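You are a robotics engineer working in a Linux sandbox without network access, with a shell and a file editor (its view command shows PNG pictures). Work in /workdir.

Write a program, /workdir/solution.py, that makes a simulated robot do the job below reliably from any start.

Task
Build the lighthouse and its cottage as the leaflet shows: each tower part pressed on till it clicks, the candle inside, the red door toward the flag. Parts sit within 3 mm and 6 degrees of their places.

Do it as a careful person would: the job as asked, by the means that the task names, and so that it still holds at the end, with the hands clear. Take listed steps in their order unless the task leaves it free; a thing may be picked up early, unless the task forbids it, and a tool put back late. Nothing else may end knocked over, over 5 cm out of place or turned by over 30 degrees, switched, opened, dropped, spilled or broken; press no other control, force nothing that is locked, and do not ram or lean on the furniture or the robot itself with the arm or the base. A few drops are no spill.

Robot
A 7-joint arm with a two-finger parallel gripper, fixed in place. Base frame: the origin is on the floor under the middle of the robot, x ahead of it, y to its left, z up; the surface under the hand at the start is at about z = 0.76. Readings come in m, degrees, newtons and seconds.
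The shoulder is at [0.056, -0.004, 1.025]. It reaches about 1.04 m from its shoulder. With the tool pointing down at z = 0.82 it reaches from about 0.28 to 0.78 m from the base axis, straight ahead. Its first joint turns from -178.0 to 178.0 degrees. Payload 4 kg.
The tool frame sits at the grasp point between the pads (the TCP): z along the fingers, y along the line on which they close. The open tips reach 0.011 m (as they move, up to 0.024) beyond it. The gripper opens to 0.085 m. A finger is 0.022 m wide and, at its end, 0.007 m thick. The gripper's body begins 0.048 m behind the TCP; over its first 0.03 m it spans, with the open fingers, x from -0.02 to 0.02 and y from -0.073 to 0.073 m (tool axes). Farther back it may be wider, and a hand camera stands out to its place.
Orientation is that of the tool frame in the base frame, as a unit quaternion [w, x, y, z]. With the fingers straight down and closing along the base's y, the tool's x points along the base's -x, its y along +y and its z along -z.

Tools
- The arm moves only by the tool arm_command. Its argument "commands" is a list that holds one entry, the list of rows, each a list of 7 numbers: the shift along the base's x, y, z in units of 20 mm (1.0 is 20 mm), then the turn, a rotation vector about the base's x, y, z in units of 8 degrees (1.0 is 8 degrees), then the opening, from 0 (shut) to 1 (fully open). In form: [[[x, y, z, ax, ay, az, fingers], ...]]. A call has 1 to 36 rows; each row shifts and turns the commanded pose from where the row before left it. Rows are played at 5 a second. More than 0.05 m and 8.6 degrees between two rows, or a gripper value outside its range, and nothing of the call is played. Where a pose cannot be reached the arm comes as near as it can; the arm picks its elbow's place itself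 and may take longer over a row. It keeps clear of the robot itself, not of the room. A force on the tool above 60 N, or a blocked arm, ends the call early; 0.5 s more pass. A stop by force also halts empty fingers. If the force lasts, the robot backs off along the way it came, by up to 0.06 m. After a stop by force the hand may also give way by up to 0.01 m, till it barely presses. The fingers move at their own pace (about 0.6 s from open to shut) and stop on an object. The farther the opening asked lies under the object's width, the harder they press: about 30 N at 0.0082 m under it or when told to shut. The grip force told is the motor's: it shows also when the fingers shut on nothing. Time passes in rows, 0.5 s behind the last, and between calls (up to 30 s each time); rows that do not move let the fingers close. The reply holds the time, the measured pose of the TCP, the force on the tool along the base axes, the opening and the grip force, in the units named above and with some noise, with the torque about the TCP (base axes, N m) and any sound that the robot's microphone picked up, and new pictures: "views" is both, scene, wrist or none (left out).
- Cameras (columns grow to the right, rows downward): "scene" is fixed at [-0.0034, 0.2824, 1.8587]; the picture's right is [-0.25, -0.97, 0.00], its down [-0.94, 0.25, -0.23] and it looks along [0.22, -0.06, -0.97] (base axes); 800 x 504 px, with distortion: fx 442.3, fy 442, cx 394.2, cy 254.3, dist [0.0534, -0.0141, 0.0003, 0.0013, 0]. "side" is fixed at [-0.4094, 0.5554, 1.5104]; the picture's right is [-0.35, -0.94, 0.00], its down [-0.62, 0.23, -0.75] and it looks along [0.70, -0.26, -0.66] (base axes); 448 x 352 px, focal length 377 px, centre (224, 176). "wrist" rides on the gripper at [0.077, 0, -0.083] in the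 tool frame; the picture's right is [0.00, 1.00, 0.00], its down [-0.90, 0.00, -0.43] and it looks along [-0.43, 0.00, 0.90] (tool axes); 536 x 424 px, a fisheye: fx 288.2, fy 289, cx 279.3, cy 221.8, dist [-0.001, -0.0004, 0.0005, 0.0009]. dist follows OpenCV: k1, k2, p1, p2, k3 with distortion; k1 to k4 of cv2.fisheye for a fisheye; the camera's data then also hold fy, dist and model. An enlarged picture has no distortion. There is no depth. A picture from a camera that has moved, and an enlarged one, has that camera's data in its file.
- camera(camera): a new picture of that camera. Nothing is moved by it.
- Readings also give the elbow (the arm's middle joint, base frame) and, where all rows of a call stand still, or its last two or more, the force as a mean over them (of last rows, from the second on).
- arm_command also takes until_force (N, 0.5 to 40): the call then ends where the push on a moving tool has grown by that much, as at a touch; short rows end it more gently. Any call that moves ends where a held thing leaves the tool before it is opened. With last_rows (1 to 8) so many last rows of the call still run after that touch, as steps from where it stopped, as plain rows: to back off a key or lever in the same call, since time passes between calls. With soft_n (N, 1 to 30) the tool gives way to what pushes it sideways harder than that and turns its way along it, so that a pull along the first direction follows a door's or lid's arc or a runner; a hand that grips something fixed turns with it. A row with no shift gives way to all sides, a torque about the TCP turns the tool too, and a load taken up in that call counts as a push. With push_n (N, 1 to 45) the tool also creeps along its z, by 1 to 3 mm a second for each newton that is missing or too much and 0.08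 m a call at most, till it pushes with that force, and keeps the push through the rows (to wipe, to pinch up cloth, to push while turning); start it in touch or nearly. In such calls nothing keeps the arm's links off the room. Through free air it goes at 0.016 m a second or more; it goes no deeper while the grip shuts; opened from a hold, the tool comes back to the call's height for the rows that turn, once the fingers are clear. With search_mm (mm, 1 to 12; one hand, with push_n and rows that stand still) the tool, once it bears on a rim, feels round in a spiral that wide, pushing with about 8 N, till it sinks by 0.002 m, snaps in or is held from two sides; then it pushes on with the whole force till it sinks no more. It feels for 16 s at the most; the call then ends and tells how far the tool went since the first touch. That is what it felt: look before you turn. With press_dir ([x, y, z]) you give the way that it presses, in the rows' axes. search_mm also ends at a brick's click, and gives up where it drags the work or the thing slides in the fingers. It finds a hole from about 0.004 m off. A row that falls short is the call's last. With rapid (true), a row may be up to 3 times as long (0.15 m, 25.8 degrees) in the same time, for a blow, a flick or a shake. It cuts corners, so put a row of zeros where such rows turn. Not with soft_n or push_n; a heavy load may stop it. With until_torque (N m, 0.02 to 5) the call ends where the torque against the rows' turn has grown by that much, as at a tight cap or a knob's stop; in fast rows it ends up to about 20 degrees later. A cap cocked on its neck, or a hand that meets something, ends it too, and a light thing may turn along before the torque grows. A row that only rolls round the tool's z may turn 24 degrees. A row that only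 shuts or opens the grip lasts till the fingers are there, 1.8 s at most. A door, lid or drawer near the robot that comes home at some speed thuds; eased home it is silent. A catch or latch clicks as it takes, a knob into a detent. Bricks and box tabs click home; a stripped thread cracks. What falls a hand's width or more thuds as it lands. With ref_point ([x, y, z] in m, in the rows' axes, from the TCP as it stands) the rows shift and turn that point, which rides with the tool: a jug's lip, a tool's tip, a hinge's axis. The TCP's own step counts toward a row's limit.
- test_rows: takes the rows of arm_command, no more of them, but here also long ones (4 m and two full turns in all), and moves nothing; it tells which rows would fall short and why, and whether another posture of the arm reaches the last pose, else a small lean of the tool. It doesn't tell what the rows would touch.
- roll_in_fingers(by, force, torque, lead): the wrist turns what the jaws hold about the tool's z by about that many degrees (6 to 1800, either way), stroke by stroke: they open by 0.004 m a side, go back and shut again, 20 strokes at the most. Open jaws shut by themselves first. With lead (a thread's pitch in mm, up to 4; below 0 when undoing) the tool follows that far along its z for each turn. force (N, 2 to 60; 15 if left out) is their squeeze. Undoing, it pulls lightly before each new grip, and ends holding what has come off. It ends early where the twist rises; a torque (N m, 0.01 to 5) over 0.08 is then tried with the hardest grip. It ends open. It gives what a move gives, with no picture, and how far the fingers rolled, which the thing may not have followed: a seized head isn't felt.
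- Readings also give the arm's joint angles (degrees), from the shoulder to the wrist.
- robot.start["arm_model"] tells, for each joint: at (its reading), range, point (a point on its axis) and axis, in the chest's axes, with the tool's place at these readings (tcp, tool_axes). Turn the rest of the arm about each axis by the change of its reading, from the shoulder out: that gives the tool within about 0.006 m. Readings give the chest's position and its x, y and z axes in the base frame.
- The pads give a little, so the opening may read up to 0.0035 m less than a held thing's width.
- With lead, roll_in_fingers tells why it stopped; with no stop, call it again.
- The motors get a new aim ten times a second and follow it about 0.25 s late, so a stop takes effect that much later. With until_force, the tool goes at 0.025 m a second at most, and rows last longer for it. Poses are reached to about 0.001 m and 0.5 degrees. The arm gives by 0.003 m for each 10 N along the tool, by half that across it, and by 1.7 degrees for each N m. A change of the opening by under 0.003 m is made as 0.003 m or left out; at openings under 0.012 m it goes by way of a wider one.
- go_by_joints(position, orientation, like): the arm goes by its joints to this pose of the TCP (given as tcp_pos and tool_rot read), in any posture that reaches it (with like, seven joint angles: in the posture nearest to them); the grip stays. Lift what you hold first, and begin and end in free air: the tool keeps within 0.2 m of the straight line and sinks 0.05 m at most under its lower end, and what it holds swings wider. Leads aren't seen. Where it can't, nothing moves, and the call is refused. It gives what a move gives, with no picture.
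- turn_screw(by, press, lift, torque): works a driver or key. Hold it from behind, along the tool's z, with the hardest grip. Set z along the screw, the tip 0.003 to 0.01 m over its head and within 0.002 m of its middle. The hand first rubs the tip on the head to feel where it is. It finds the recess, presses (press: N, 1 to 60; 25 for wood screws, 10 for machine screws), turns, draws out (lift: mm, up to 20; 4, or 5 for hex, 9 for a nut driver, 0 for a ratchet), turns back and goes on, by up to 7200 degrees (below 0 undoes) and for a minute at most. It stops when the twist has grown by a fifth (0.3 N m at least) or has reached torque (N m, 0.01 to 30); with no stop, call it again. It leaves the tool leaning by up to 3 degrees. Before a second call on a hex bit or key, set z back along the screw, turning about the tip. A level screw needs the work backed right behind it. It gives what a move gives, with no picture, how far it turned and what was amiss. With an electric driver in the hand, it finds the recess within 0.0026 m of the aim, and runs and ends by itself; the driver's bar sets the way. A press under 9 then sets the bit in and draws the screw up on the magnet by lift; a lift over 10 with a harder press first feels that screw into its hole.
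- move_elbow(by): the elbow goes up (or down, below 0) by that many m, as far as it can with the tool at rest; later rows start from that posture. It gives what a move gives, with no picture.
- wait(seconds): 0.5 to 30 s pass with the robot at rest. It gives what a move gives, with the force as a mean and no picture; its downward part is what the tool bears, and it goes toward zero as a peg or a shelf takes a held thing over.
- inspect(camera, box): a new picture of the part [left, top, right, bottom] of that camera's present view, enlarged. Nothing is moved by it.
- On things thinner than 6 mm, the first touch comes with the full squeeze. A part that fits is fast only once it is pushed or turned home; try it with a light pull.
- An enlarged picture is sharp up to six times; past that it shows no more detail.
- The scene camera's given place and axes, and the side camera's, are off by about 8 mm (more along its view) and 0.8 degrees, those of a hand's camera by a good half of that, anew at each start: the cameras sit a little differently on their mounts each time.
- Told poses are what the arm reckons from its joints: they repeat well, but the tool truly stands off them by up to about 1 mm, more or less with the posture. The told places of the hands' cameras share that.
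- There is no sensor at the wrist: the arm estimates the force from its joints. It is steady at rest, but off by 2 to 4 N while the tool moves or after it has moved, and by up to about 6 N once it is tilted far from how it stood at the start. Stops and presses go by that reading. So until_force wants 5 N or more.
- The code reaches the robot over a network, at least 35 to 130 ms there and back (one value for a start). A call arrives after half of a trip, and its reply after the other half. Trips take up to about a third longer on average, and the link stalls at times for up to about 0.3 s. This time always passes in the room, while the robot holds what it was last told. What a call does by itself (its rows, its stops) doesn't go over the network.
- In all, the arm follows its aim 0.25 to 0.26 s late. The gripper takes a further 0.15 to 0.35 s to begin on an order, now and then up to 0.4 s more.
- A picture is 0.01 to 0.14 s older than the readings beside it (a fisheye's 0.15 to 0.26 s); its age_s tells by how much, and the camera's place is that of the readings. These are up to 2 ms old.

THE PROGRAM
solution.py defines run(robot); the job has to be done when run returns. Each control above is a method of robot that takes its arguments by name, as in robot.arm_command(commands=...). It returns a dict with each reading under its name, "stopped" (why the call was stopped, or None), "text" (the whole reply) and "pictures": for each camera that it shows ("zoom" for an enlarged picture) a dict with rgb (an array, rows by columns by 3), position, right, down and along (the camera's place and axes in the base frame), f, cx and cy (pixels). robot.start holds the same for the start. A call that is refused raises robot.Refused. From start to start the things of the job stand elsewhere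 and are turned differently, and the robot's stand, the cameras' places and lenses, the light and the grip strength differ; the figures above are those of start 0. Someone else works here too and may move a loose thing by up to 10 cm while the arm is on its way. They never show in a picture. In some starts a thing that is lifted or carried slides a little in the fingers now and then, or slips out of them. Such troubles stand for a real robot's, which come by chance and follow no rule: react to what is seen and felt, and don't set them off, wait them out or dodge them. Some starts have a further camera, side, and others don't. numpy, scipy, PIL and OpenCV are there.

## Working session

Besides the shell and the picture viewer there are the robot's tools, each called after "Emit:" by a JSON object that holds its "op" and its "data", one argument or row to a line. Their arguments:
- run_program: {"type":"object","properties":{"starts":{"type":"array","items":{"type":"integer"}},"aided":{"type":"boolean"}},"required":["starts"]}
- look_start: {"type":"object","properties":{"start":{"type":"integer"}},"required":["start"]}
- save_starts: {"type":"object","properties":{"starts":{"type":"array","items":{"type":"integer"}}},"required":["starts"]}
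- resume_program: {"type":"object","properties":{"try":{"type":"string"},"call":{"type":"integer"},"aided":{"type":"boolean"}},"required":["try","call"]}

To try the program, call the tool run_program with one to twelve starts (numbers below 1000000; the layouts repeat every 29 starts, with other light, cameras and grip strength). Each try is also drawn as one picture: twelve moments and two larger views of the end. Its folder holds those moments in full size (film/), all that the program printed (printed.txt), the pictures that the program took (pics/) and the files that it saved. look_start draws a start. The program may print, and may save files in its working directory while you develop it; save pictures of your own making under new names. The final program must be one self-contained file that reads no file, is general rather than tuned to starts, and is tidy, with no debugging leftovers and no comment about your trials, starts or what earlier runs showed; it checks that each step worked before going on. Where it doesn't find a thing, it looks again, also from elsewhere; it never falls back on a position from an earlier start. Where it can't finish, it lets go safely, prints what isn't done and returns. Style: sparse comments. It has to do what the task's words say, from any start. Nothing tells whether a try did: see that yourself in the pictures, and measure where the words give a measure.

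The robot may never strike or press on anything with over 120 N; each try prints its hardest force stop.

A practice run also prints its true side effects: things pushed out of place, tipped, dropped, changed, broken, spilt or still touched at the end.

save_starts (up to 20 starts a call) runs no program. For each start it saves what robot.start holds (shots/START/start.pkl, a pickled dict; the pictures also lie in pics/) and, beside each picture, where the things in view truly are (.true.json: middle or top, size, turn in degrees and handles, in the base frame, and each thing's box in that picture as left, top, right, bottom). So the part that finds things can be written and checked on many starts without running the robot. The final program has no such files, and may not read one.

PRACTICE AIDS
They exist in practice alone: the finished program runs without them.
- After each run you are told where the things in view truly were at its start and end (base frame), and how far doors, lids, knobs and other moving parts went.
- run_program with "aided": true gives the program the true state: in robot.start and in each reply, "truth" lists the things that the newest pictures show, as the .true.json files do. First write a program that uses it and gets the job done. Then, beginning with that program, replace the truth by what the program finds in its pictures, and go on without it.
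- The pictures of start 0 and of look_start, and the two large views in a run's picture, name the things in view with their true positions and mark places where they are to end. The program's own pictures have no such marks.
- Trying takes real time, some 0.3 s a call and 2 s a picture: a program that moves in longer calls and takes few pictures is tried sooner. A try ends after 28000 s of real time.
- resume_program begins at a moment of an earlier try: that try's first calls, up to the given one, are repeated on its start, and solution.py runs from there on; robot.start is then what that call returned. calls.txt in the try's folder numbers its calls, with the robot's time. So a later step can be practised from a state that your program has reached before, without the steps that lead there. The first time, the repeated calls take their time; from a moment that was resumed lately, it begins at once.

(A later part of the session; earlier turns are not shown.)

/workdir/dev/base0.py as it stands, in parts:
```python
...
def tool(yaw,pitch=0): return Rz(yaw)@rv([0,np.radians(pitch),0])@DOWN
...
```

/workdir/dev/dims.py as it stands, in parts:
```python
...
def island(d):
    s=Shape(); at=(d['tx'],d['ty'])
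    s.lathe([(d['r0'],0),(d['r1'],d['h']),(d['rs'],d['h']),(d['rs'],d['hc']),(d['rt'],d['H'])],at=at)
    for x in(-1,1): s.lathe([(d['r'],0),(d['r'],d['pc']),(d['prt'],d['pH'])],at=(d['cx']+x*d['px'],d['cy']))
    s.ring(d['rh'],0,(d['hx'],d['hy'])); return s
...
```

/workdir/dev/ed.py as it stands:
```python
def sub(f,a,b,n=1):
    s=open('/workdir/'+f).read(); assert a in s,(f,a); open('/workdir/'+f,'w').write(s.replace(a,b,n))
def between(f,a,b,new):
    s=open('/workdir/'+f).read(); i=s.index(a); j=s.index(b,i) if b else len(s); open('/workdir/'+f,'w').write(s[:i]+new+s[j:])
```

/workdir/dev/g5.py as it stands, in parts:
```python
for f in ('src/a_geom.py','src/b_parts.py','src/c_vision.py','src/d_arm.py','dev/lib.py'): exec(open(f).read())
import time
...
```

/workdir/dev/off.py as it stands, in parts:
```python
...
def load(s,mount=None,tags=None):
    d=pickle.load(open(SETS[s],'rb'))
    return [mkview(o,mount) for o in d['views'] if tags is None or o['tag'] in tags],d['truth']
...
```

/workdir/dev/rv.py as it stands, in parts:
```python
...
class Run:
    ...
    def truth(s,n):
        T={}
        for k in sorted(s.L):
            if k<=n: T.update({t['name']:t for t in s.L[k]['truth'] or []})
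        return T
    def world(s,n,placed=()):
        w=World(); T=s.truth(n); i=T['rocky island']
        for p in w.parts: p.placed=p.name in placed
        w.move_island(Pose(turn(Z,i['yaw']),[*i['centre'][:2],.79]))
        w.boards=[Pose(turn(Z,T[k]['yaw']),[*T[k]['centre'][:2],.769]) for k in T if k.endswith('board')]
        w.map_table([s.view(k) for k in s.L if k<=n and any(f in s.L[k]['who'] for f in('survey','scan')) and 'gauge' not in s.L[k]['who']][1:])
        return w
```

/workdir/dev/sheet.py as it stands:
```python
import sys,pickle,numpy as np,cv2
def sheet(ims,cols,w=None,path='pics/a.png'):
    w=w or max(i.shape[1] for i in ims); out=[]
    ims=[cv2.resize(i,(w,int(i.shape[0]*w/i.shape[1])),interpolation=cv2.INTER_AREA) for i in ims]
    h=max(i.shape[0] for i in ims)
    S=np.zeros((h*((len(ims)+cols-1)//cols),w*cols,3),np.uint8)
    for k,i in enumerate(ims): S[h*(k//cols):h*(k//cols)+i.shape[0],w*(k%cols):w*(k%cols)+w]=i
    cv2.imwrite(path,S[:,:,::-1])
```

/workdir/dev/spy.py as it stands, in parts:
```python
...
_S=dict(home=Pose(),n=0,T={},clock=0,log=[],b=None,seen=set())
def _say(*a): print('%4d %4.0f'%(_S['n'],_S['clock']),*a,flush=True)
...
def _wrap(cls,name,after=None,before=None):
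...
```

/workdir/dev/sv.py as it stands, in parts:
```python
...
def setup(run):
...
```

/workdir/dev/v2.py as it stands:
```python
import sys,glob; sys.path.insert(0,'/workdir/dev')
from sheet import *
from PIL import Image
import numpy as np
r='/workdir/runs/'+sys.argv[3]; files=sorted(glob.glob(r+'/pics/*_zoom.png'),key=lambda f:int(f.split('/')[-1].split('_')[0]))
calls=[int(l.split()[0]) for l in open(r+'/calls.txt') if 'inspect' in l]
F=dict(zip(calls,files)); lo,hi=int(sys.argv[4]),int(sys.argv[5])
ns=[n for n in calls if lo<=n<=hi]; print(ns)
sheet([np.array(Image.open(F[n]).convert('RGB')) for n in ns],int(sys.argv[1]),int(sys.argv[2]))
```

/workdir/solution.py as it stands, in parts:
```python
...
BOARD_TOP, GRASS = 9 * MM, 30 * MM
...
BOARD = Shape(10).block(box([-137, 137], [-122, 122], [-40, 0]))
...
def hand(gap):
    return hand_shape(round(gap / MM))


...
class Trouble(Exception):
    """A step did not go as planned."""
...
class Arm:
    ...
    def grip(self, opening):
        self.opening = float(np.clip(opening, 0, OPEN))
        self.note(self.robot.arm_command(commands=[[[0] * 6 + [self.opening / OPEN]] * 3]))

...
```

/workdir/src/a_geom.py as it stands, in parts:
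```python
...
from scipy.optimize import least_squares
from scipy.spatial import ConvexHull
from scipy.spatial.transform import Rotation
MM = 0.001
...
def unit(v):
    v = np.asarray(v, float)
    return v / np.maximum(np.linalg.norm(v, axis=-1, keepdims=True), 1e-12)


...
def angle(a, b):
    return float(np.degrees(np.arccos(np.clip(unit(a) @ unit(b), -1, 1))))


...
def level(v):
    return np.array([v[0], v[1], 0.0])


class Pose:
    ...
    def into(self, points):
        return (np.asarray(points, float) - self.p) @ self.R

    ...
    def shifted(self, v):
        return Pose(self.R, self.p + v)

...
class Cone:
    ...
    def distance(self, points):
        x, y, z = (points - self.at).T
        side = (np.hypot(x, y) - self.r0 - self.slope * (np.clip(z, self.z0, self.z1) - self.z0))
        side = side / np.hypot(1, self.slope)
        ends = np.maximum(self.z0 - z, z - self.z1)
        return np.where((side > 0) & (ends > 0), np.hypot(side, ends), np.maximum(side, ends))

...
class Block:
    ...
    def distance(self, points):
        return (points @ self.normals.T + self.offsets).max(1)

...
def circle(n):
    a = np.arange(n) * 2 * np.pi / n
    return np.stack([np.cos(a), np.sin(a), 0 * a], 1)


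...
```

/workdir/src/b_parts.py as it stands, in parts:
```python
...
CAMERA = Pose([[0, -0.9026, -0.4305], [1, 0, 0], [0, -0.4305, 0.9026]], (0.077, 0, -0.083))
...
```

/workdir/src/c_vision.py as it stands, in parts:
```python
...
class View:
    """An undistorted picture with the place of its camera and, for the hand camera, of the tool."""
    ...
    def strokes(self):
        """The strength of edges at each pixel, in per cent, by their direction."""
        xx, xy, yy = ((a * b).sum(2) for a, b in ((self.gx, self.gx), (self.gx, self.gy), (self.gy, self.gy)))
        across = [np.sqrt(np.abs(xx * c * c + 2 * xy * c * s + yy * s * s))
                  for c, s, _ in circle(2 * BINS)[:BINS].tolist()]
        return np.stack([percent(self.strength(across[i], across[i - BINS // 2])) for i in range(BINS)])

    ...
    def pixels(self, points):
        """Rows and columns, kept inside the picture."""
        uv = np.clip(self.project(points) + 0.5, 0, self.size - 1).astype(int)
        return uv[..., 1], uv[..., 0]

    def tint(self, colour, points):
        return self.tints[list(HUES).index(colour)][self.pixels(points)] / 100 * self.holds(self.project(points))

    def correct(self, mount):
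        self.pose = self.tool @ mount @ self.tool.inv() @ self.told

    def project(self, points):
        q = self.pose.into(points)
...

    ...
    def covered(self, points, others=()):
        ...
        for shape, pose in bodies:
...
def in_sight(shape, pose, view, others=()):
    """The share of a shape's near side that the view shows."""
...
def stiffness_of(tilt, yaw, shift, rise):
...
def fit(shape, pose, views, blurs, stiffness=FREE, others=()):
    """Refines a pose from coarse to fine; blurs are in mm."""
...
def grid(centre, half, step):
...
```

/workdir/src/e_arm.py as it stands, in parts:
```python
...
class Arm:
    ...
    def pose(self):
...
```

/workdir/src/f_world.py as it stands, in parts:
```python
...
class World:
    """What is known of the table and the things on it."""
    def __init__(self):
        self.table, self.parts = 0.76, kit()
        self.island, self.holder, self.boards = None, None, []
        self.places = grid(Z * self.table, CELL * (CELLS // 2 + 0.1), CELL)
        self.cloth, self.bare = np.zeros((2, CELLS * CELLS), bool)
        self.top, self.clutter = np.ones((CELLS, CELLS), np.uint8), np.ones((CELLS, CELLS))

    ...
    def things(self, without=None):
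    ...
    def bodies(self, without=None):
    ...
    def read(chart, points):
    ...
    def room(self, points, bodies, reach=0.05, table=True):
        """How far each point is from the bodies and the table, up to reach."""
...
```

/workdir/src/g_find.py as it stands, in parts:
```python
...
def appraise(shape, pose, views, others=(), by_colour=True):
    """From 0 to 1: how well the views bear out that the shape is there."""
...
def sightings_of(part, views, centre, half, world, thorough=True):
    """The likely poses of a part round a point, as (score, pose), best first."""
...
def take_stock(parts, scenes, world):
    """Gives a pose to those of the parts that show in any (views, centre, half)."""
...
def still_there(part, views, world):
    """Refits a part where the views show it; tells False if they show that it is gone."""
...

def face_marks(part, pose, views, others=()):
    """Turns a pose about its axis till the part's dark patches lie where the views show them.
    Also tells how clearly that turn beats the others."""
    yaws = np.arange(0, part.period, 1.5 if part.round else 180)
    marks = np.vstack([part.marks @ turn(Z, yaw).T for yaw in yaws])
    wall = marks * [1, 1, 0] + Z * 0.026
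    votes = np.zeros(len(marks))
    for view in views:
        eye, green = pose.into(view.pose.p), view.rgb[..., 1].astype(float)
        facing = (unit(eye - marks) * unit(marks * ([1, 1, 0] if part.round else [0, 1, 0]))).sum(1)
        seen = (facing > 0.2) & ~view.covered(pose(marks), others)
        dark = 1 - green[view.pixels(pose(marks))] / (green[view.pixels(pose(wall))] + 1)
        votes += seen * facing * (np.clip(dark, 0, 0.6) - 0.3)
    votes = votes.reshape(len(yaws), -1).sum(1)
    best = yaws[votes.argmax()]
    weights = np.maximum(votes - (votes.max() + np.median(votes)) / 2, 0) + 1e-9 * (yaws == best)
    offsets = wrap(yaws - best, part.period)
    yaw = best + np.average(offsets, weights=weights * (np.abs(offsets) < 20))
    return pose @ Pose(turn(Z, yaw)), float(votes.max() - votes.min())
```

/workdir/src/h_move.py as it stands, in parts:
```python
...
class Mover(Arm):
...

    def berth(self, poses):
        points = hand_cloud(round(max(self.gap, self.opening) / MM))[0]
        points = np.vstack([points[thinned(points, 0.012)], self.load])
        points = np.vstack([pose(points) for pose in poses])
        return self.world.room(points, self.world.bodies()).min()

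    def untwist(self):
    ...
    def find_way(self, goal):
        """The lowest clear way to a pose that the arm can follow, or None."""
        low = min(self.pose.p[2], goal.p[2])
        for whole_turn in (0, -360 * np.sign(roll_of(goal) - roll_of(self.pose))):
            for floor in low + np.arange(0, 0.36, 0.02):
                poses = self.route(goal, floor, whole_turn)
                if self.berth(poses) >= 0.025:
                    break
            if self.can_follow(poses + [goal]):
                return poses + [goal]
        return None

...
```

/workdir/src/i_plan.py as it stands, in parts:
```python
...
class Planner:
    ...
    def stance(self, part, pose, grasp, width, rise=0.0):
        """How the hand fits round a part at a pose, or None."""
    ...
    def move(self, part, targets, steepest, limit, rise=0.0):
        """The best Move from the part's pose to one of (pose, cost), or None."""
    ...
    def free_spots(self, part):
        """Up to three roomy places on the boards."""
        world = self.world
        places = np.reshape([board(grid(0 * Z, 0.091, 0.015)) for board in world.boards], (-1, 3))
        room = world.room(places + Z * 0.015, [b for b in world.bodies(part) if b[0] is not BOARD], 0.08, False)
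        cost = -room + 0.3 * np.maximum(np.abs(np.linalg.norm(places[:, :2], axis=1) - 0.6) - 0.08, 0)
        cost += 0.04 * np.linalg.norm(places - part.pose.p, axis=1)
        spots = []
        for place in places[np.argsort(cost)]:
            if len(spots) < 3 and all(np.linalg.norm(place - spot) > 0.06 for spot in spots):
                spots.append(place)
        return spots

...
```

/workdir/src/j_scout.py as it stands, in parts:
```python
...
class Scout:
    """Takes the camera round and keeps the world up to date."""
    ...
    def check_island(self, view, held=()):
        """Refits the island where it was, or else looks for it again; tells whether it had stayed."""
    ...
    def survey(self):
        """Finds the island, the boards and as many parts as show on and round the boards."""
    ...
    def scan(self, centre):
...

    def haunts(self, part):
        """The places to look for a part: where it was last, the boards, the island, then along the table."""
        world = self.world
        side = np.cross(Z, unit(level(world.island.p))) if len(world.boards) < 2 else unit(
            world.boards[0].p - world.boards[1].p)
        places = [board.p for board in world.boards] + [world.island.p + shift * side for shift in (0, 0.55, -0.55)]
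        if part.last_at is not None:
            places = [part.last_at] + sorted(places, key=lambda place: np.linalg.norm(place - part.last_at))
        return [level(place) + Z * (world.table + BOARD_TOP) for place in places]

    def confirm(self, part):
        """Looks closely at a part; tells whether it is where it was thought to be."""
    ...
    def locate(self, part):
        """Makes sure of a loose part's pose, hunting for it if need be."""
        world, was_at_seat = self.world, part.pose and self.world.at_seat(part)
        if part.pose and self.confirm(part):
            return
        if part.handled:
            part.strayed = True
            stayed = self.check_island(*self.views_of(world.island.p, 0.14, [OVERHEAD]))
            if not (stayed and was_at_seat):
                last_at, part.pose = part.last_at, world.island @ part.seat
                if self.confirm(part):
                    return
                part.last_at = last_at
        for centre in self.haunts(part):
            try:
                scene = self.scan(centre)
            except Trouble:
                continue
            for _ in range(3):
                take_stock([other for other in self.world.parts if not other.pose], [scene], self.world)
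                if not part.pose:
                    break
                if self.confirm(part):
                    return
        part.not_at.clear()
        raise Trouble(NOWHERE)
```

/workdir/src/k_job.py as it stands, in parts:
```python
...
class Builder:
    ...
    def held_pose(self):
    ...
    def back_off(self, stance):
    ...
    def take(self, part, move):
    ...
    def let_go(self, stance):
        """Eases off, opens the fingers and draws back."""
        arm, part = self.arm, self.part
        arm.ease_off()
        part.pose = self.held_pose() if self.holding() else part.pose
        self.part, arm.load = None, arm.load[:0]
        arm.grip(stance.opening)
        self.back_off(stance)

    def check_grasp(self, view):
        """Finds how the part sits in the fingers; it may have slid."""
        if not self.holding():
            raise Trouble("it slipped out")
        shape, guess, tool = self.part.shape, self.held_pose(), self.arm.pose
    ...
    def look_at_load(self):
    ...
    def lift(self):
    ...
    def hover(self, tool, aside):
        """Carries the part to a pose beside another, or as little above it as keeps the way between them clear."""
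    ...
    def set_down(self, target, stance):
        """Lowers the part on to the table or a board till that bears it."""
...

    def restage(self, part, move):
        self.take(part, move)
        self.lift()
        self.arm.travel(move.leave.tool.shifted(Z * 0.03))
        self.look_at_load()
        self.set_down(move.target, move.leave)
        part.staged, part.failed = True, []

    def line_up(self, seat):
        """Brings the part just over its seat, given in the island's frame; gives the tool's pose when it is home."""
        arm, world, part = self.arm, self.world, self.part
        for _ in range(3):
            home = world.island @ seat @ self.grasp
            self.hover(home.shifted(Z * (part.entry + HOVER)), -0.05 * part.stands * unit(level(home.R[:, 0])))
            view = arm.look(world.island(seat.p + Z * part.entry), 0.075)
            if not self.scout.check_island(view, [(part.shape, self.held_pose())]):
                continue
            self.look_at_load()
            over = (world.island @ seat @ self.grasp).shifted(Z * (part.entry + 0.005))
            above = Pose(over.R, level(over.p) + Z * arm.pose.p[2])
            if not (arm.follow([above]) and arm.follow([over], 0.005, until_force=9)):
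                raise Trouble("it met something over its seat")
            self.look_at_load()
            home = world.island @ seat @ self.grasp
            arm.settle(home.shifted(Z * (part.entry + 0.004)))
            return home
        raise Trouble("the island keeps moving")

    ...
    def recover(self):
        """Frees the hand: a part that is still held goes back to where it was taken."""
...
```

View /workdir/pics/a.png

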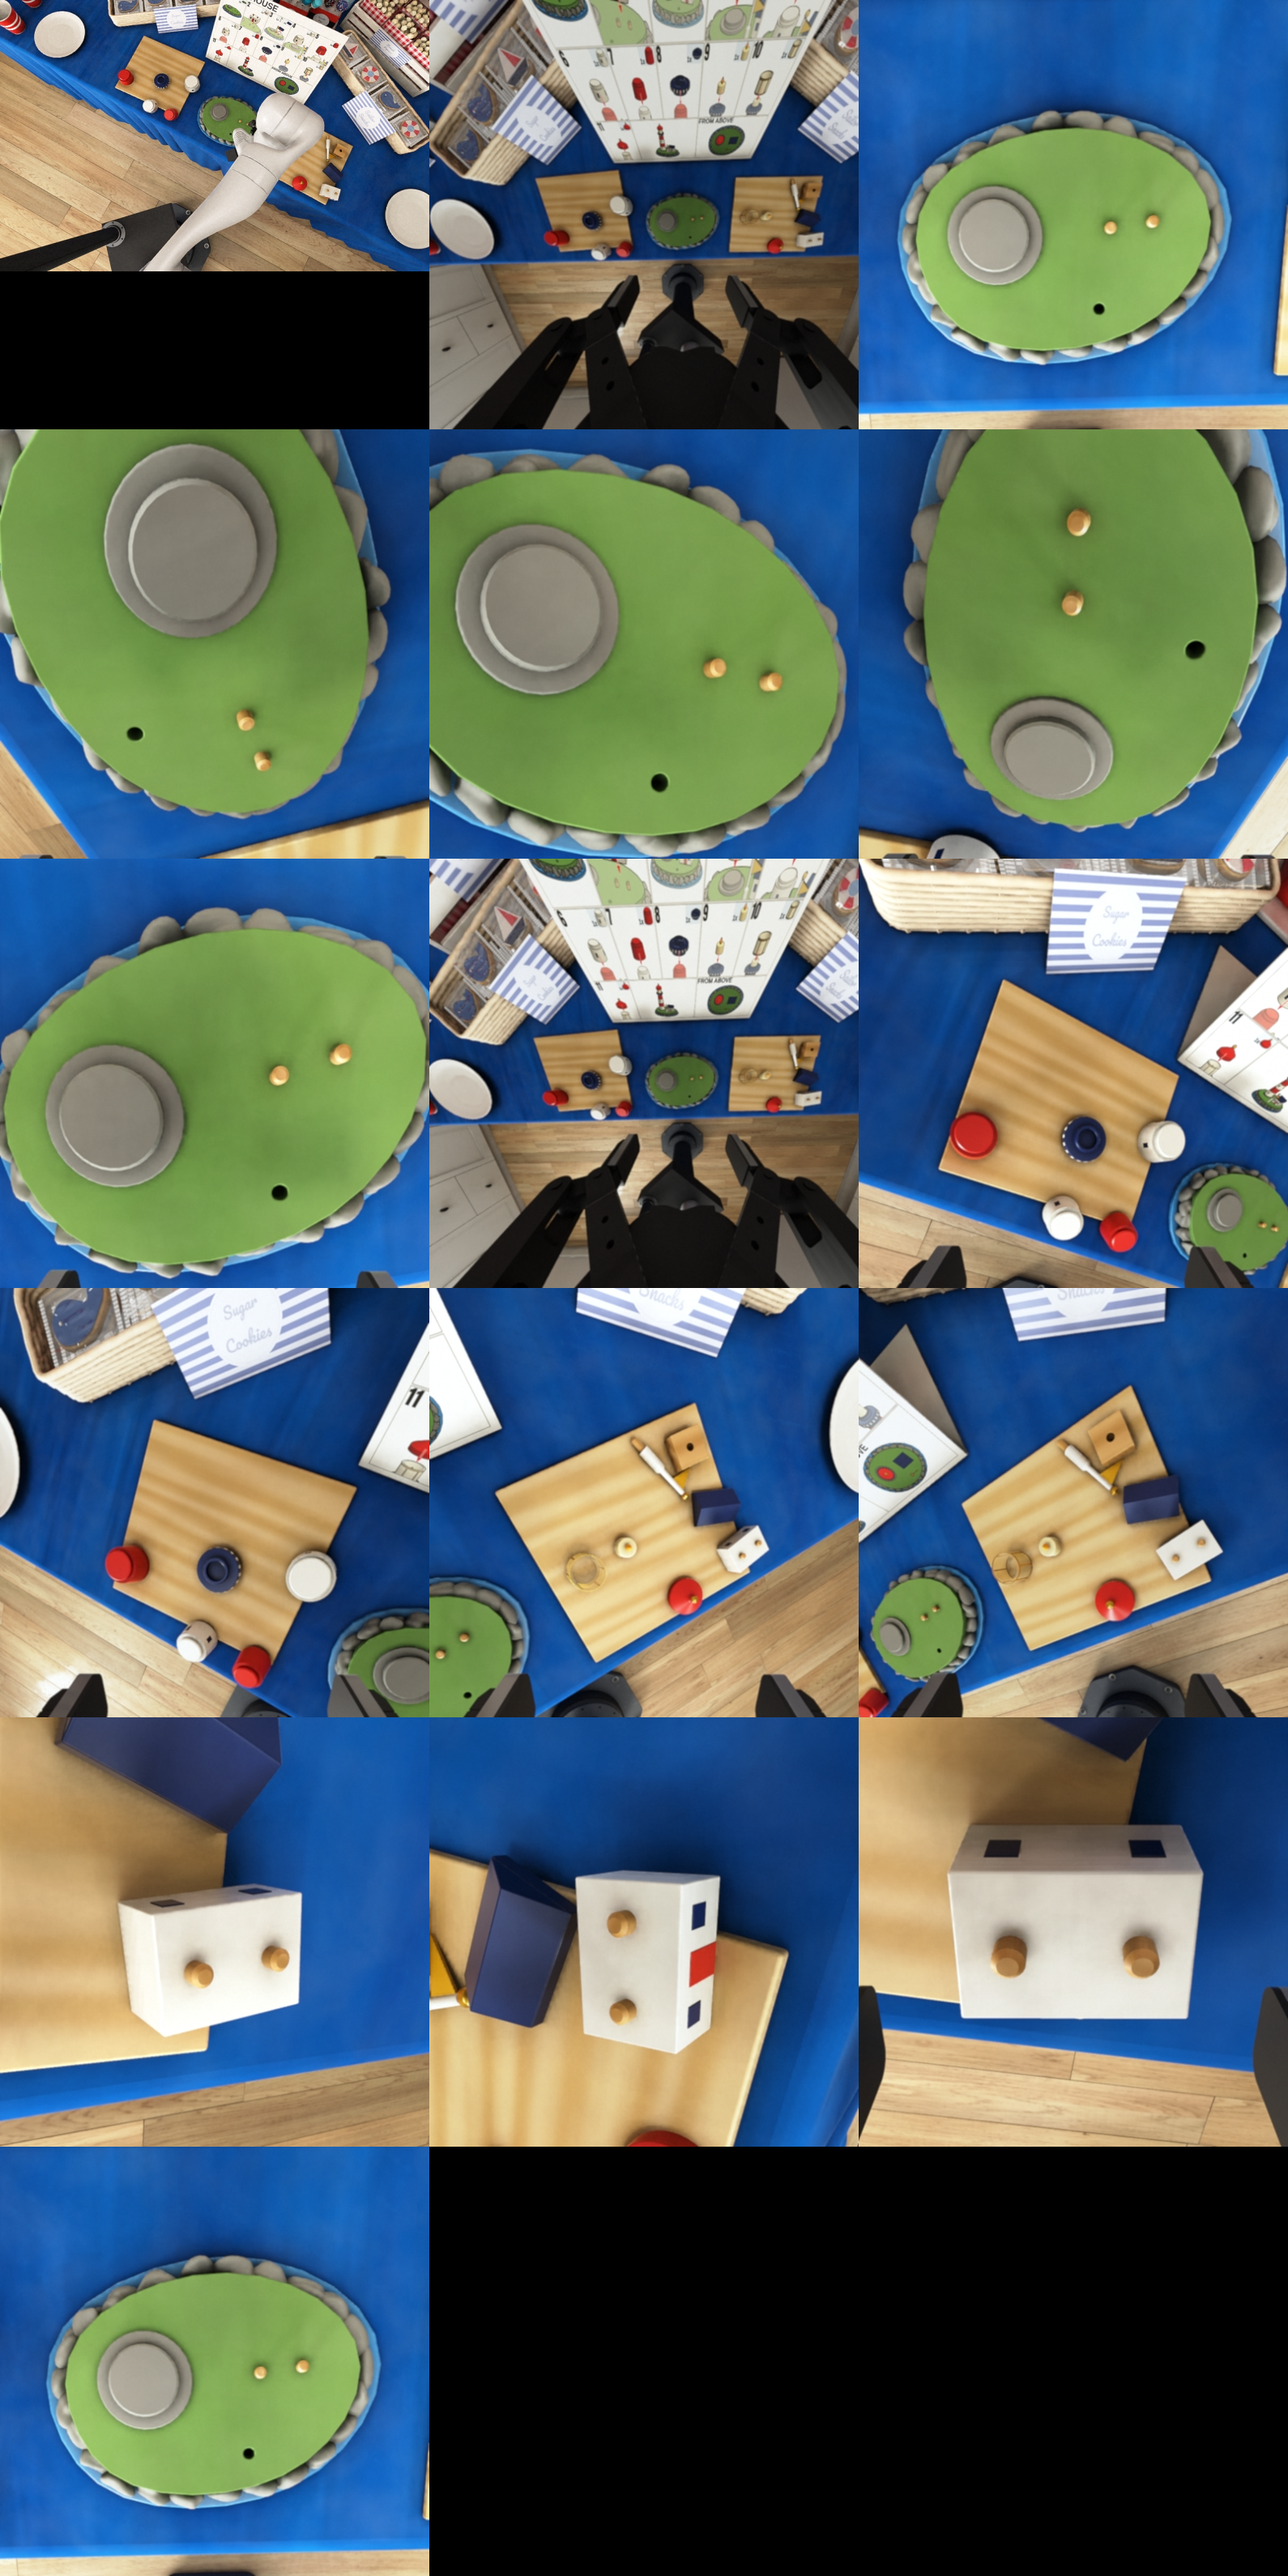

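```bash
cd /workdir && cat runs/055_start5032/pics/009_zoom.json | head -c 600; echo; cat > dev/rv2.py <<'E'
# offline views of a run without log: mount from a logged twin
exec(open('/workdir/dev/sv.py').read().split("if __name__")[0])
class Plain:
    def __init__(s,run,twin):
        r='/workdir/runs/'+run; s.twin=twin
        files=sorted(glob.glob(r+'/pics/*_zoom.png'),key=lambda f:int(f.split('/')[-1].split('_')[0]))
        s.F=dict(zip([int(l.split()[0]) for l in open(r+'/calls.txt') if 'inspect' in l],files))
    def view(s,n,gap=0.085):
        j=json.load(open(s.F[n][:-3]+'json')); p={k:np.array(v) if isinstance(v,list) else v for k,v in j.items()}
        p['rgb']=np.array(Image.open(s.F[n]).convert('RGB')); v=View(p,s.twin.cast)
        Rt=v.told.R@CAMERA.R.T; v.tool,v.gap=Pose(Rt,v.told.p-Rt@CAMERA.p),gap; v.correct(s.twin.mount); return v
E
cat > /tmp/q.py <<'E'
exec(open('/workdir/dev/rv2.py').read())
R,T,w,scenes=setup('056_start5032'); P=Plain('055_start5032',R)
sc=[([P.view(23),P.view(26)],)+scenes[0][1:],([P.view(29),P.view(32)],)+scenes[1][1:]]
take_stock(w.parts,sc,w); L=w.parts[9]; c=np.array(T['clear lantern']['centre'])
print('survey',(L.pose(L.shape.middle)-c)*1e3,angle(L.pose.R[:,2],Z),appraise(L.shape,L.pose,sc[1][0]))
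for ns in ((35,38),(105,108),(114,117)):
    V=[P.view(n,.074) for n in ns]
    print(ns,[round(in_sight(L.shape,L.pose,v,w.things(L)),2) for v in V], still_there(L,V,w),(L.pose(L.shape.middle)-c)*1e3)
E
python3 /tmp/q.py
```

```text
{"position": [0.4025, 0.5045, 0.98], "right": [0.8634, 0.4914, 0.1145], "down": [0.3209, -0.71, 0.6269], "along": [0.3893, -0.5045, -0.7707], "f": 523.7, "cx": 264.7, "cy": 433.8, "age_s": 0.202}
survey [ 0.4 -2.8  4.4] 2.805668884557458 0.41664886199169754
(35, 38) [0.0, 0.0] True [ 0.4 -2.8  4.4]
(105, 108) [0.63, 0.0] True [ 0.4 -2.8  4.4]
(114, 117) [0.0, 0.0] True [ 0.4 -2.8  4.4]
```

```bash
cd /workdir && cat > /tmp/q.py <<'E'
exec(open('/workdir/dev/rv2.py').read())
R,T,w,scenes=setup('056_start5032'); P=Plain('055_start5032',R)
print(sorted(P.F)[:40])
sc=[([P.view(23),P.view(26)],)+scenes[0][1:],([P.view(29),P.view(32)],)+scenes[1][1:]]
L=w.parts[9]; c=np.array(T['clear lantern']['centre'])
ss=sightings_of(L,*sc[1],w,False)
for n in [n for n in P.F if 32<n<125]:
  v=P.view(n,.074)
  for s,q in ss[:4]:
    if in_sight(L.shape,q,v)>0.3:
        f=fit(L.shape,q,[v],(1.5,1,.7,.5),stiffness_of(2,3,3,1.5))
        print(n,'%.2f'%s,(q(L.shape.middle)-c)*1e3,'t%.0f'%angle(q.R[:,2],Z),'sight %.2f'%in_sight(L.shape,q,v),'app %.2f'%appraise(L.shape,f,[v]))
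E
python3 /tmp/q.py; grep -c LOST runs/053*/printed.txt runs/056*/printed.txt; grep -h -B3 LOST runs/053*/printed.txt | cut -c1-150 | grep -B1 LOST | grep -v "^--" | head -60
```

```text
[1, 4, 5, 8, 11, 14, 17, 20, 23, 26, 29, 32, 35, 38, 41, 59, 62, 65, 68, 71, 74, 77, 80, 89, 90, 93, 105, 108, 111, 114, 117, 120, 128, 137, 140, 143, 146, 149, 152, 155]
59 0.24 [-162.7  143.9   32.2] t14 sight 1.00 app 0.03
62 0.40 [ 0.5 -1.9  3.5] t0 sight 0.63 app 0.53
62 0.33 [-1.6 -0.7  0.2] t18 sight 0.80 app 0.35
62 0.24 [-162.7  143.9   32.2] t14 sight 0.93 app 0.02
65 0.24 [-162.7  143.9   32.2] t14 sight 1.00 app 0.16
68 0.40 [ 0.5 -1.9  3.5] t0 sight 1.00 app 0.41
68 0.33 [-1.6 -0.7  0.2] t18 sight 1.00 app 0.28
68 0.26 [   4.1 -134.2    8.4] t22 sight 1.00 app 0.16
71 0.40 [ 0.5 -1.9  3.5] t0 sight 1.00 app 0.40
71 0.33 [-1.6 -0.7  0.2] t18 sight 1.00 app 0.31
71 0.26 [   4.1 -134.2    8.4] t22 sight 1.00 app 0.16
89 0.24 [-162.7  143.9   32.2] t14 sight 0.84 app 0.07
90 0.24 [-162.7  143.9   32.2] t14 sight 1.00 app 0.05
93 0.24 [-162.7  143.9   32.2] t14 sight 0.82 app 0.11
105 0.40 [ 0.5 -1.9  3.5] t0 sight 0.66 app 0.53
105 0.33 [-1.6 -0.7  0.2] t18 sight 0.79 app 0.35
105 0.24 [-162.7  143.9   32.2] t14 sight 0.95 app 0.02
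108 0.24 [-162.7  143.9   32.2] t14 sight 1.00 app 0.16
111 0.24 [-162.7  143.9   32.2] t14 sight 0.47 app 0.15
runs/053_start1104/printed.txt:0
runs/053_start2002/printed.txt:1
runs/053_start2028/printed.txt:0
runs/053_start2054/printed.txt:7
runs/053_start2066/printed.txt:1
runs/053_start2073/printed.txt:0
runs/053_start2080/printed.txt:1
runs/053_start2082/printed.txt:0
runs/053_start2086/printed.txt:0
runs/053_start2091/printed.txt:0
runs/053_start2126/printed.txt:0
runs/053_start2154/printed.txt:1
runs/056_start5032/printed.txt:0
 322  516  island True [ 0.   0.4 -0.2] 0.2 0.71
 328  523  LOST small white storey
  72  135 == flag
  78  146  LOST flag
  84  155  scan [371.8 733.  769.2] ['flag']
  90  192  LOST flag
  90  192  confirm flag False NO POSE 
  96  229  LOST flag
  96  229  confirm flag False NO POSE 
 102  263  LOST flag
 108  272  scan [185.3 667.8 769.2] ['flag']
 114  298  LOST flag
 114  298  confirm flag False NO POSE 
 120  326  LOST flag
 126  350  scan [415.6 434.8 769.2] ['flag']
 132  382  LOST flag
 242  402 == large red storey
 248  409  LOST large red storey
  74  135 == flag
  80  145  LOST flag
  68  116 == cottage
  74  124  LOST lantern
```

```bash
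cd /workdir && sed -n 38,106p runs/055_start5032/calls.txt | awk '{printf "%s:%s:%s ",$1,$2,substr($4,1,5)} END{print ""}'; python3 dev/v2.py 4 330 055_start5032 41 100
```

```text
38:82.9:inspe 39:85.2:test_ 40:89.2:arm_c 41:89.3:inspe 42:90.5:arm_c 43:91.5:arm_c 44:93.7:arm_c 45:94.7:arm_c 46:96.5:arm_c 47:98.3:arm_c 48:100.0:arm_c 49:101.2:arm_c 50:102.6:arm_c 51:102.8:test_ 52:104.2:arm_c 53:106.2:arm_c 54:107.2:arm_c 55:109.2:arm_c 56:110.8:arm_c 57:111.0:test_ 58:115.0:arm_c 59:115.1:inspe 60:115.3:test_ 61:118.9:arm_c 62:119.0:inspe 63:119.1:test_ 64:123.3:arm_c 65:123.5:inspe 66:124.5:test_ 67:127.5:arm_c 68:127.6:inspe 69:127.8:test_ 70:130.4:arm_c 71:130.5:inspe 72:132.3:test_ 73:136.3:arm_c 74:136.4:inspe 75:136.5:test_ 76:141.1:arm_c 77:141.2:inspe 78:143.3:test_ 79:145.5:arm_c 80:145.6:inspe 81:146.8:arm_c 82:149.2:arm_c 83:150.2:arm_c 84:152.2:arm_c 85:154.0:arm_c 86:155.6:arm_c 87:155.8:test_ 88:159.8:arm_c 89:159.9:inspe 90:160.1:inspe 91:161.5:arm_c 92:163.2:arm_c 93:163.4:inspe 94:164.4:arm_c 95:165.4:arm_c 96:166.4:arm_c 97:168.5:arm_c 98:170.3:arm_c 99:171.9:arm_c 100:172.9:arm_c 101:174.5:arm_c 102:176.1:arm_c 103:176.2:test_ 104:181.1:arm_c 105:181.2:inspe 106:181.3:test_ 
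[41, 59, 62, 65, 68, 71, 74, 77, 80, 89, 90, 93]
```

View /workdir/pics/a.png

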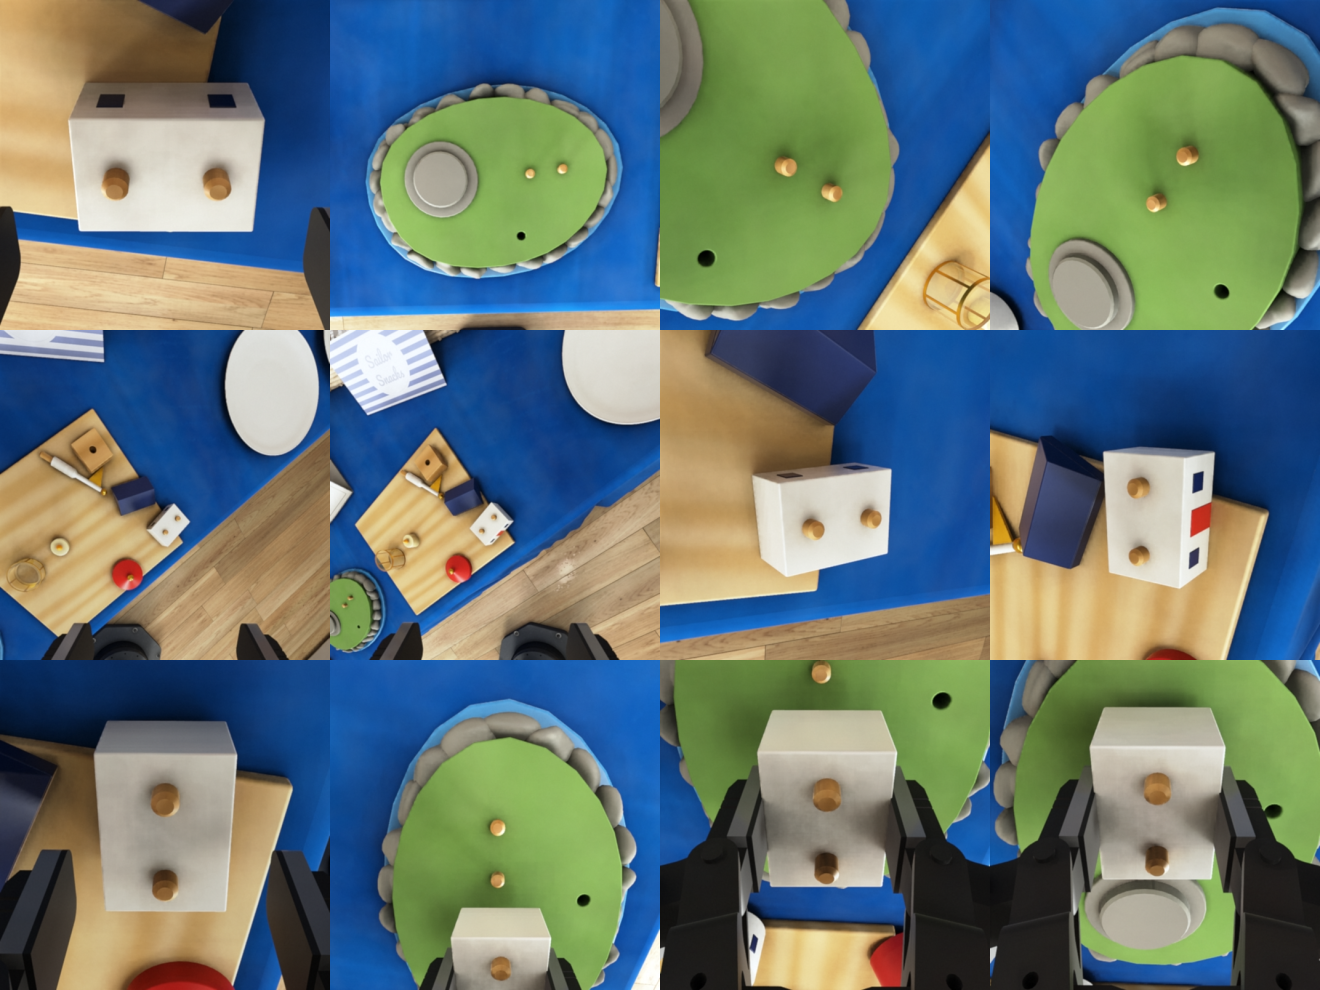

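```bash
cd /workdir && cat > dev/replay.py <<'E'
# feeds a run's pictures, in order, to the real Scout
exec(open('/workdir/dev/rv.py').read())
class FakeArm:
    def __init__(s,run):
        r='/workdir/runs/'+run
        files=sorted(glob.glob(r+'/pics/*_zoom.png'),key=lambda f:int(f.split('/')[-1].split('_')[0]))
        s.Q=list(zip([int(l.split()[0]) for l in open(r+'/calls.txt') if 'inspect' in l],files)); s.mount=Pose(); s.cast=np.zeros(2); s.gap=.085
    def pic(s):
        s.n,f=s.Q.pop(0); j=json.load(open(f[:-3]+'json')); p={k:np.array(v) if isinstance(v,list) else v for k,v in j.items()}
        p['rgb']=np.array(Image.open(f).convert('RGB')); return p
    def look(s,*a):
        v=View(s.pic(),s.cast); Rt=v.told.R@CAMERA.R.T; v.tool,v.gap=Pose(Rt,v.told.p-Rt@CAMERA.p),s.gap; v.correct(s.mount); return v
    look_wide=look
    def skip(s,n):
        while s.Q[0][0]<n: s.Q.pop(0)
def start(run):
    a=FakeArm(run); w=World(); sc=Scout(None,a,w); sc.visit=lambda *x:True
    sc.overviews=lambda:iter([View(a.pic())])
    return a,w,sc
E
cat > /tmp/q.py <<'E'
exec(open('/workdir/dev/replay.py').read())
a,w,sc=start('055_start5032'); L=w.parts[9]; c=np.array([.624,.296,.788]); C=w.parts[0]
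def show(t): print(t,a.n,L.pose and ((L.pose(L.shape.middle)-c)*1e3,round(angle(L.pose.R[:,2],Z))),[p.name for p in w.parts if not p.pose],flush=True)
_st=still_there
def still_there(part,views,world):
    s=[round(in_sight(part.shape,part.pose,v,world.things(part)),2) for v in views]; r=_st(part,views,world)
    if part is L: print('   still',s,r,'%.2f'%appraise(L.shape,L.pose,views))
    return r
sc.survey(); show('survey'); a.gap=.085
sc.locate(C); show('cottage'); a.skip(59); a.gap=.074
C.handled=True; sc.locate(C) if 0 else None
sc.check_island(a.look()); C.pose=w.island@C.seat; print(sc.confirm(C)); show('seat')
scene=sc.scan(np.array([.719,.09,.769])); show('scan'); take_stock([p for p in w.parts if not p.pose],[scene],w); show('stock'); sc.confirm(C); show('c')
a.skip(105); a.gap=.058; C.pose=w.island@C.seat; sc.confirm(C); show('seated'); a.skip(114); sc.confirm(w.parts[1]); show('flag')
E
python3 /tmp/q.py
```

```text
survey 32 (array([-0.4, -3.9,  4.9]), 8) []
   still [0.0, 0.0] True 0.00
cottage 38 (array([-0.4, -3.9,  4.9]), 8) []
   still [0.59, 0.0] True 0.13
False
seat 65 (array([-0.4, -3.9,  4.9]), 8) ['cottage']
   still [1.0, 1.0] True 0.37
scan 71 (array([-1. , -1.7,  2.8]), 6) ['cottage']
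stock 71 (array([-1. , -1.7,  2.8]), 6) []
   still [0.0, 0.0] True 0.00
c 77 (array([-1. , -1.7,  2.8]), 6) []
   still [0.69, 0.0] True 0.30
seated 111 (array([-1. , -1.7,  2.8]), 6) []
   still [0.0, 0.0] True 0.00
flag 117 (array([-1. , -1.7,  2.8]), 6) []
```

```bash
cd /workdir && cat > /tmp/q.py <<'E'
exec(open('/workdir/dev/replay.py').read())
a,w,sc=start('055_start5032'); L=w.parts[9]; c=np.array([.624,.296,.788])
a.skip(105); ims=[]
for n in (105,108,111,114,117,120,128):
    v=a.look(); print(a.n,v.tool.p*1e3,v.tool.R[:,2],v.project(c[None]),v.size)
    if n==128:
        im=v.rgb.copy()
        for p in (c,[.631,.149,.788],[.667,.255,.785]): cv2.circle(im,tuple(v.project(np.array([p]))[0].astype(int)),6,(0,255,0),2)
        cv2.imwrite('pics/a.png',im[...,::-1])
E
python3 /tmp/q.py; grep -n -i "moved\|lantern" runs/055_start5032/printed.txt | head
```

```text
105 [446.2 387.3 906.8] [ 0.5 -0.1 -0.9] [[487.5 475.8]] [536 536]
108 [468.1 359.2 906.7] [ 0.   0.5 -0.9] [[ 918.8 -440.4]] [536 536]
111 [454.4 310.4 882.2] [ 0.4  0.6 -0.7] [[893.  700.9]] [536 536]
114 [720.1 231.  870.4] [ 0.4 -0.3 -0.9] [[-449.1  551.5]] [536 536]
117 [730.5 197.8 870.2] [ 0.2  0.4 -0.9] [[283.6 726.8]] [536 536]
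120 [771.5 244.1 829.9] [ 0.2  0.2 -1. ] [[-498.8  289.1]] [536 536]
128 [572.5 241.8 832.7] [ 0.3  0.1 -1. ] [[114.  -80.8]] [536 536]
10:Not in place: the lantern.
```

View /workdir/pics/a.png

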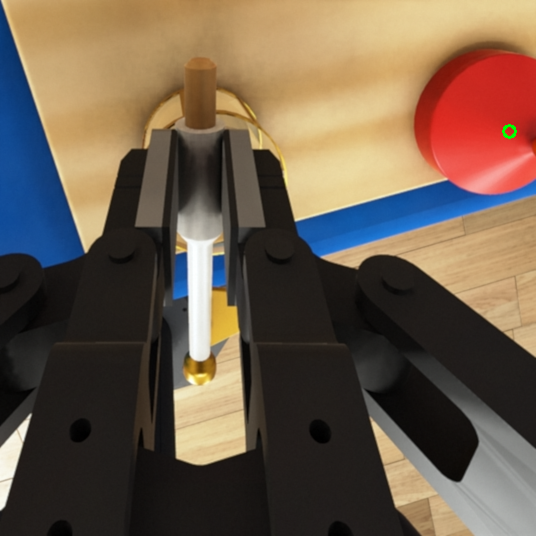

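```bash
cd /workdir && cat > /tmp/q.py <<'E'
import sys
RUNS=sys.argv[1:]; sys.argv=sys.argv[:1]
exec(open('/workdir/dev/sv.py').read())
for RUN in RUNS:
    R,T0,w,scenes=setup(RUN); out={'lantern':[],'candle':[],'bare':[]}
    for n,o in R.L.items():
        if not ('confirm' in o['who'] or 'reach_for' in o['who']): continue
        T=R.truth(n); v=R.view(n); st=v.strokes.max(0)
        cs={k:np.array(t['centre']) for k,t in T.items() if not k.endswith('board') and 'leaflet' not in k}
        def measure(c,r=.025):
            P=grid(np.array([c[0],c[1],.769]),r,2*MM); P=P[np.linalg.norm(P[:,:2]-c[:2],axis=1)<r]
            if not any((np.abs(b.into(P)[:,:2])<[.128,.113]).all() for b in w.boards): return None
            if v.covered(np.vstack([P,c*[1,1,0]+Z*.769+circle(24)*(r+.008)])).any(): return None
            s=st[v.pixels(P)]; t=v.tint('wood',P)
            return [(s>20).sum(),(s>35).sum(),(s>50).sum(),(t<.3).sum(),(t<.05).sum()]
        for k,key in (('clear lantern','lantern'),('battery candle','candle')):
            if k in [t['name'] for t in o['truth']] and cs[k][2]<.8:
                m=measure(cs[k]); m and out[key].append(m)
        for b in w.boards:
            for c in b(grid(0*Z,.1,.02)):
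                if min(np.linalg.norm((c-x)[:2]) for x in list(cs.values())+([w.holder.p] if w.holder else []))>.09:
                    m=measure(c); m and out['bare'].append(m)
    print(RUN,*['%s n%d %s'%(k,len(m),(np.max if k=='bare' else np.min)(m,0)) for k,m in out.items() if m],flush=True)
E
ls -d runs/053_* | xargs -n1 basename | OMP_NUM_THREADS=1 xargs -P 2 -n6 python3 /tmp/q.py 2>&1 | tail -20
```

```text
053_start2080 bare n261 [62 49 41  1  0]
053_start1104 bare n322 [291 230 182 489 489]
053_start2082 bare n338 [ 75  52  44 228   7]
053_start2002 candle n2 [78 52 29 53 35] bare n460 [137 123 103 235 227]
053_start2086 candle n4 [73 47 27 44 37] bare n244 [127 102  62 220 216]
053_start2028 candle n4 [80 53 28 52 38] bare n250 [124 102  74 240 237]
053_start2091 bare n563 [156  79  62 489 489]
053_start2054 bare n274 [142 125  99 312 304]
053_start2126 lantern n8 [118  93  73  97  85] bare n182 [219 190 149 486 485]
053_start2066 candle n4 [85 68 47 85 52] bare n320 [102  88  68 440 329]
053_start2154 lantern n3 [151 112  77  76  69] candle n3 [97 64 36 50 29] bare n528 [304 251 191 489 489]
053_start2073 bare n305 [128 108  86  73  72]
```

```bash
cd /workdir && python3 - <<'E'
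s=open('/tmp/q.py').read()
s=s.replace("""            s=st[v.pixels(P)]""","""            if r==.025 and not any(np.allclose(c,x) for x in cs.values()):
                e=v.pose.p; d=unit(c*[1,1,0]+Z*.769-e)
                for x in list(cs.values())+([w.holder.p] if w.holder else [])+[w.island.p+Z*h for h in (0,.05,.1,.15)]:
                    if np.linalg.norm(np.cross(x-e,d))<.085: return None
            s=st[v.pixels(P)]""").replace("(np.max if k=='bare' else np.min)(m,0)","np.percentile(m,[50,90,97,100],axis=0)[:,[0,1,3]].T.astype(int).tolist() if k=='bare' else np.min(m,0)")
open('/tmp/q.py','w').write(s)
E
ls -d runs/053_* | xargs -n1 basename | OMP_NUM_THREADS=1 xargs -P 2 -n6 python3 /tmp/q.py 2>&1 | tail -20
```

```text
053_start2080
053_start1104
053_start2082
053_start2002 candle n2 [78 52 29 53 35]
053_start2086 candle n4 [73 47 27 44 37]
053_start2028 candle n4 [80 53 28 52 38]
053_start2091
053_start2054
053_start2126 lantern n8 [118  93  73  97  85]
053_start2066 candle n4 [85 68 47 85 52]
053_start2154 lantern n3 [151 112  77  76  69] candle n3 [97 64 36 50 29]
053_start2073
```

```bash
cd /workdir && cat > /tmp/e.py <<'E'
exec(open('/workdir/dev/ed.py').read())
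sub('src/a_geom.py','from scipy.spatial import ConvexHull','from scipy.spatial import ConvexHull, KDTree')
sub('src/g_find.py','''def face_marks(''','''def litter(view, points, world, held):
    """The area (mm2) on the boards under these points where the view shows neither bare wood nor a known thing."""
    places = grid(level(points.mean(0)) + Z * (world.table + BOARD_TOP), 0.1, 2 * MM)
    side = int(np.sqrt(len(places)))
    plain = np.any([BOARD.distance(board.into(places) - Z * MM) < 0 for board in world.boards], 0)
    plain &= ~view.covered(places, [body for body in world.bodies() if body[0] is not BOARD] + held)
    plain = cv2.erode(plain.reshape(side, side).astype(np.uint8), np.ones((9, 9))).ravel() > 0
    under = KDTree(points[:, :2]).query(places[:, :2])[0] < 0.012
    return 4 * int((view.strokes.max(0)[view.pixels(places)] > 30)[plain & under].sum())


def face_marks(''')
sub('src/f_world.py','''        self.island, self.holder, self.boards = None, None, []
''','''        self.island, self.holder, self.boards, self.littered = None, None, [], []
''')
sub('src/i_plan.py','''        cost += 0.04 * np.linalg.norm(places - part.pose.p, axis=1)
''','''        cost += 0.04 * np.linalg.norm(places - part.pose.p, axis=1)
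        cost += sum(0.1 * (np.linalg.norm(places - place, axis=1) < 0.05) for place in world.littered)
''')
sub('src/h_move.py','''    def berth(self, poses):
        points''','''    def berth(self, poses, above=0.0):
        """How far the hand and its load stay from the known things, and from a height above the table."""
        points''')
sub('src/h_move.py','''        return self.world.room(points, self.world.bodies()).min()
''','''        return min(self.world.room(points, self.world.bodies()).min(), points[:, 2].min() - self.world.table - above)
''')
sub('src/h_move.py','''if self.berth(poses) >= 0.025:''','''if self.berth(poses, 0.03) >= 0.025:''')
sub('src/k_job.py','''        arm.grip(stance.opening)
        self.back_off(stance)

    def check_grasp''','''        arm.grip(stance.opening)
        if arm.gap < stance.opening - 0.004:
            # the fingers press on something with their backs and would take it along
            arm.grip(arm.gap - 0.004)
        self.back_off(stance)

    def check_grasp''')
between('src/k_job.py','    def restage(','    def line_up','''    def spot_is_free(self, move):
        """Looks at the place where the part is to lie; something may have been put there meanwhile."""
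        arm, shape, tool = self.arm, self.part.shape, move.leave.tool
        points = np.vstack([move.target(shape.skin), tool(hand(move.leave.opening).skin)])
        self.hover(tool.shifted(Z * 0.05), -0.06 * unit(level(tool.R[:, 0])))
        view = arm.look(move.target(shape.middle), 0.08)
        return litter(view, points[points[:, 2] < self.world.table + 0.05], self.world, [(shape, self.held_pose())]) < 60

    def restage(self, part, move):
        self.take(part, move)
        self.lift()
        if not self.spot_is_free(move):
            spot = move.target(part.shape.middle)
            self.world.littered.append(spot)
            self.recover()
            self.scout.update(self.scout.scan(spot))
            raise Trouble("something lies where it was to be put")
        self.look_at_load()
        self.set_down(move.target, move.leave)
        part.staged, part.failed = True, []

''')
sub('src/j_scout.py','''    def haunts(''','''    def update(self, scene):
        take_stock([part for part in self.world.parts if not part.pose], [scene], self.world)

    def haunts(''')
sub('src/j_scout.py','''                take_stock([other for other in self.world.parts if not other.pose], [scene], self.world)
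''','''                self.update(scene)
''')
E
python3 /tmp/e.py && cat >> dev/spy.py <<'E'
_lit=litter
def litter(view,points,world,held):
    r=_lit(view,points,world,held); _say(' LITTER',r,points.mean(0)*1e3); return r
E
cat > dev/block.py <<'E'

# dev: the first restage is aimed at the lantern, which the world does not know of; stop after the roof
_fs=Planner.free_spots
def free_spots(s,part):
    L=s.world.parts[9]
    if not _S.get('blocked') and L.pose:
        _S['blocked']=level(L.pose.p)+Z*(s.world.table+BOARD_TOP)+np.random.default_rng().normal(0,1,3)*[.012,.012,0],; _S['keep']=L.pose; L.pose=None; _say('BLOCK at',_S['blocked'][0]*1e3)
    return list(_S['blocked']) if not s.world.littered and not _S.get('done') else _fs(s,part)
Planner.free_spots=free_spots
_ts=Planner.to_seat
def to_seat(s,part,limit):
    if part.name=='flag' and not _S.get('restaged'): return None
    return _ts(s,part,limit)
Planner.to_seat=to_seat
_wrap(Builder,'restage',lambda s,r,t,p,m:_S.update(restaged=1,done=1))
_tb=Planner.to_board
def to_board(s,part,limit):
    r=_tb(s,part,limit)
    if not r and not _S.get('done') and not s.world.littered:
        _S['done']=1; s.world.parts[9].pose=_S['keep']; _say('BLOCK given up'); r=_tb(s,part,limit)
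    return r
Planner.to_board=to_board
_bd=Builder.build
def build(s,part):
    if part.name=='roof': raise Trouble('enough')
    if part.name=='flag': _bd(s,part)
    elif not s.scout.surveyed: s.scout.survey()
Builder.build=build
E
./mk.sh && cat dev/block.py >> solution.py && python3 -m py_compile solution.py; grep -n "def take_stock" -A3 solution.py | head -5; grep -n "take_stock(" solution.py
```

```text
1144:def take_stock(parts, scenes, world):
1145-    """Gives a pose to those of the parts that show in any (views, centre, half)."""
1146-    for clear, thorough in itertools.product((False, True), repeat=2):
1147-        offers = [(score, part, pose) for part in parts if not part.pose and part.shape.clear == clear
1144:def take_stock(parts, scenes, world):
1655:        take_stock(world.parts, scenes, world)
1675:        take_stock([part for part in self.world.parts if not part.pose], [scene], self.world)
```

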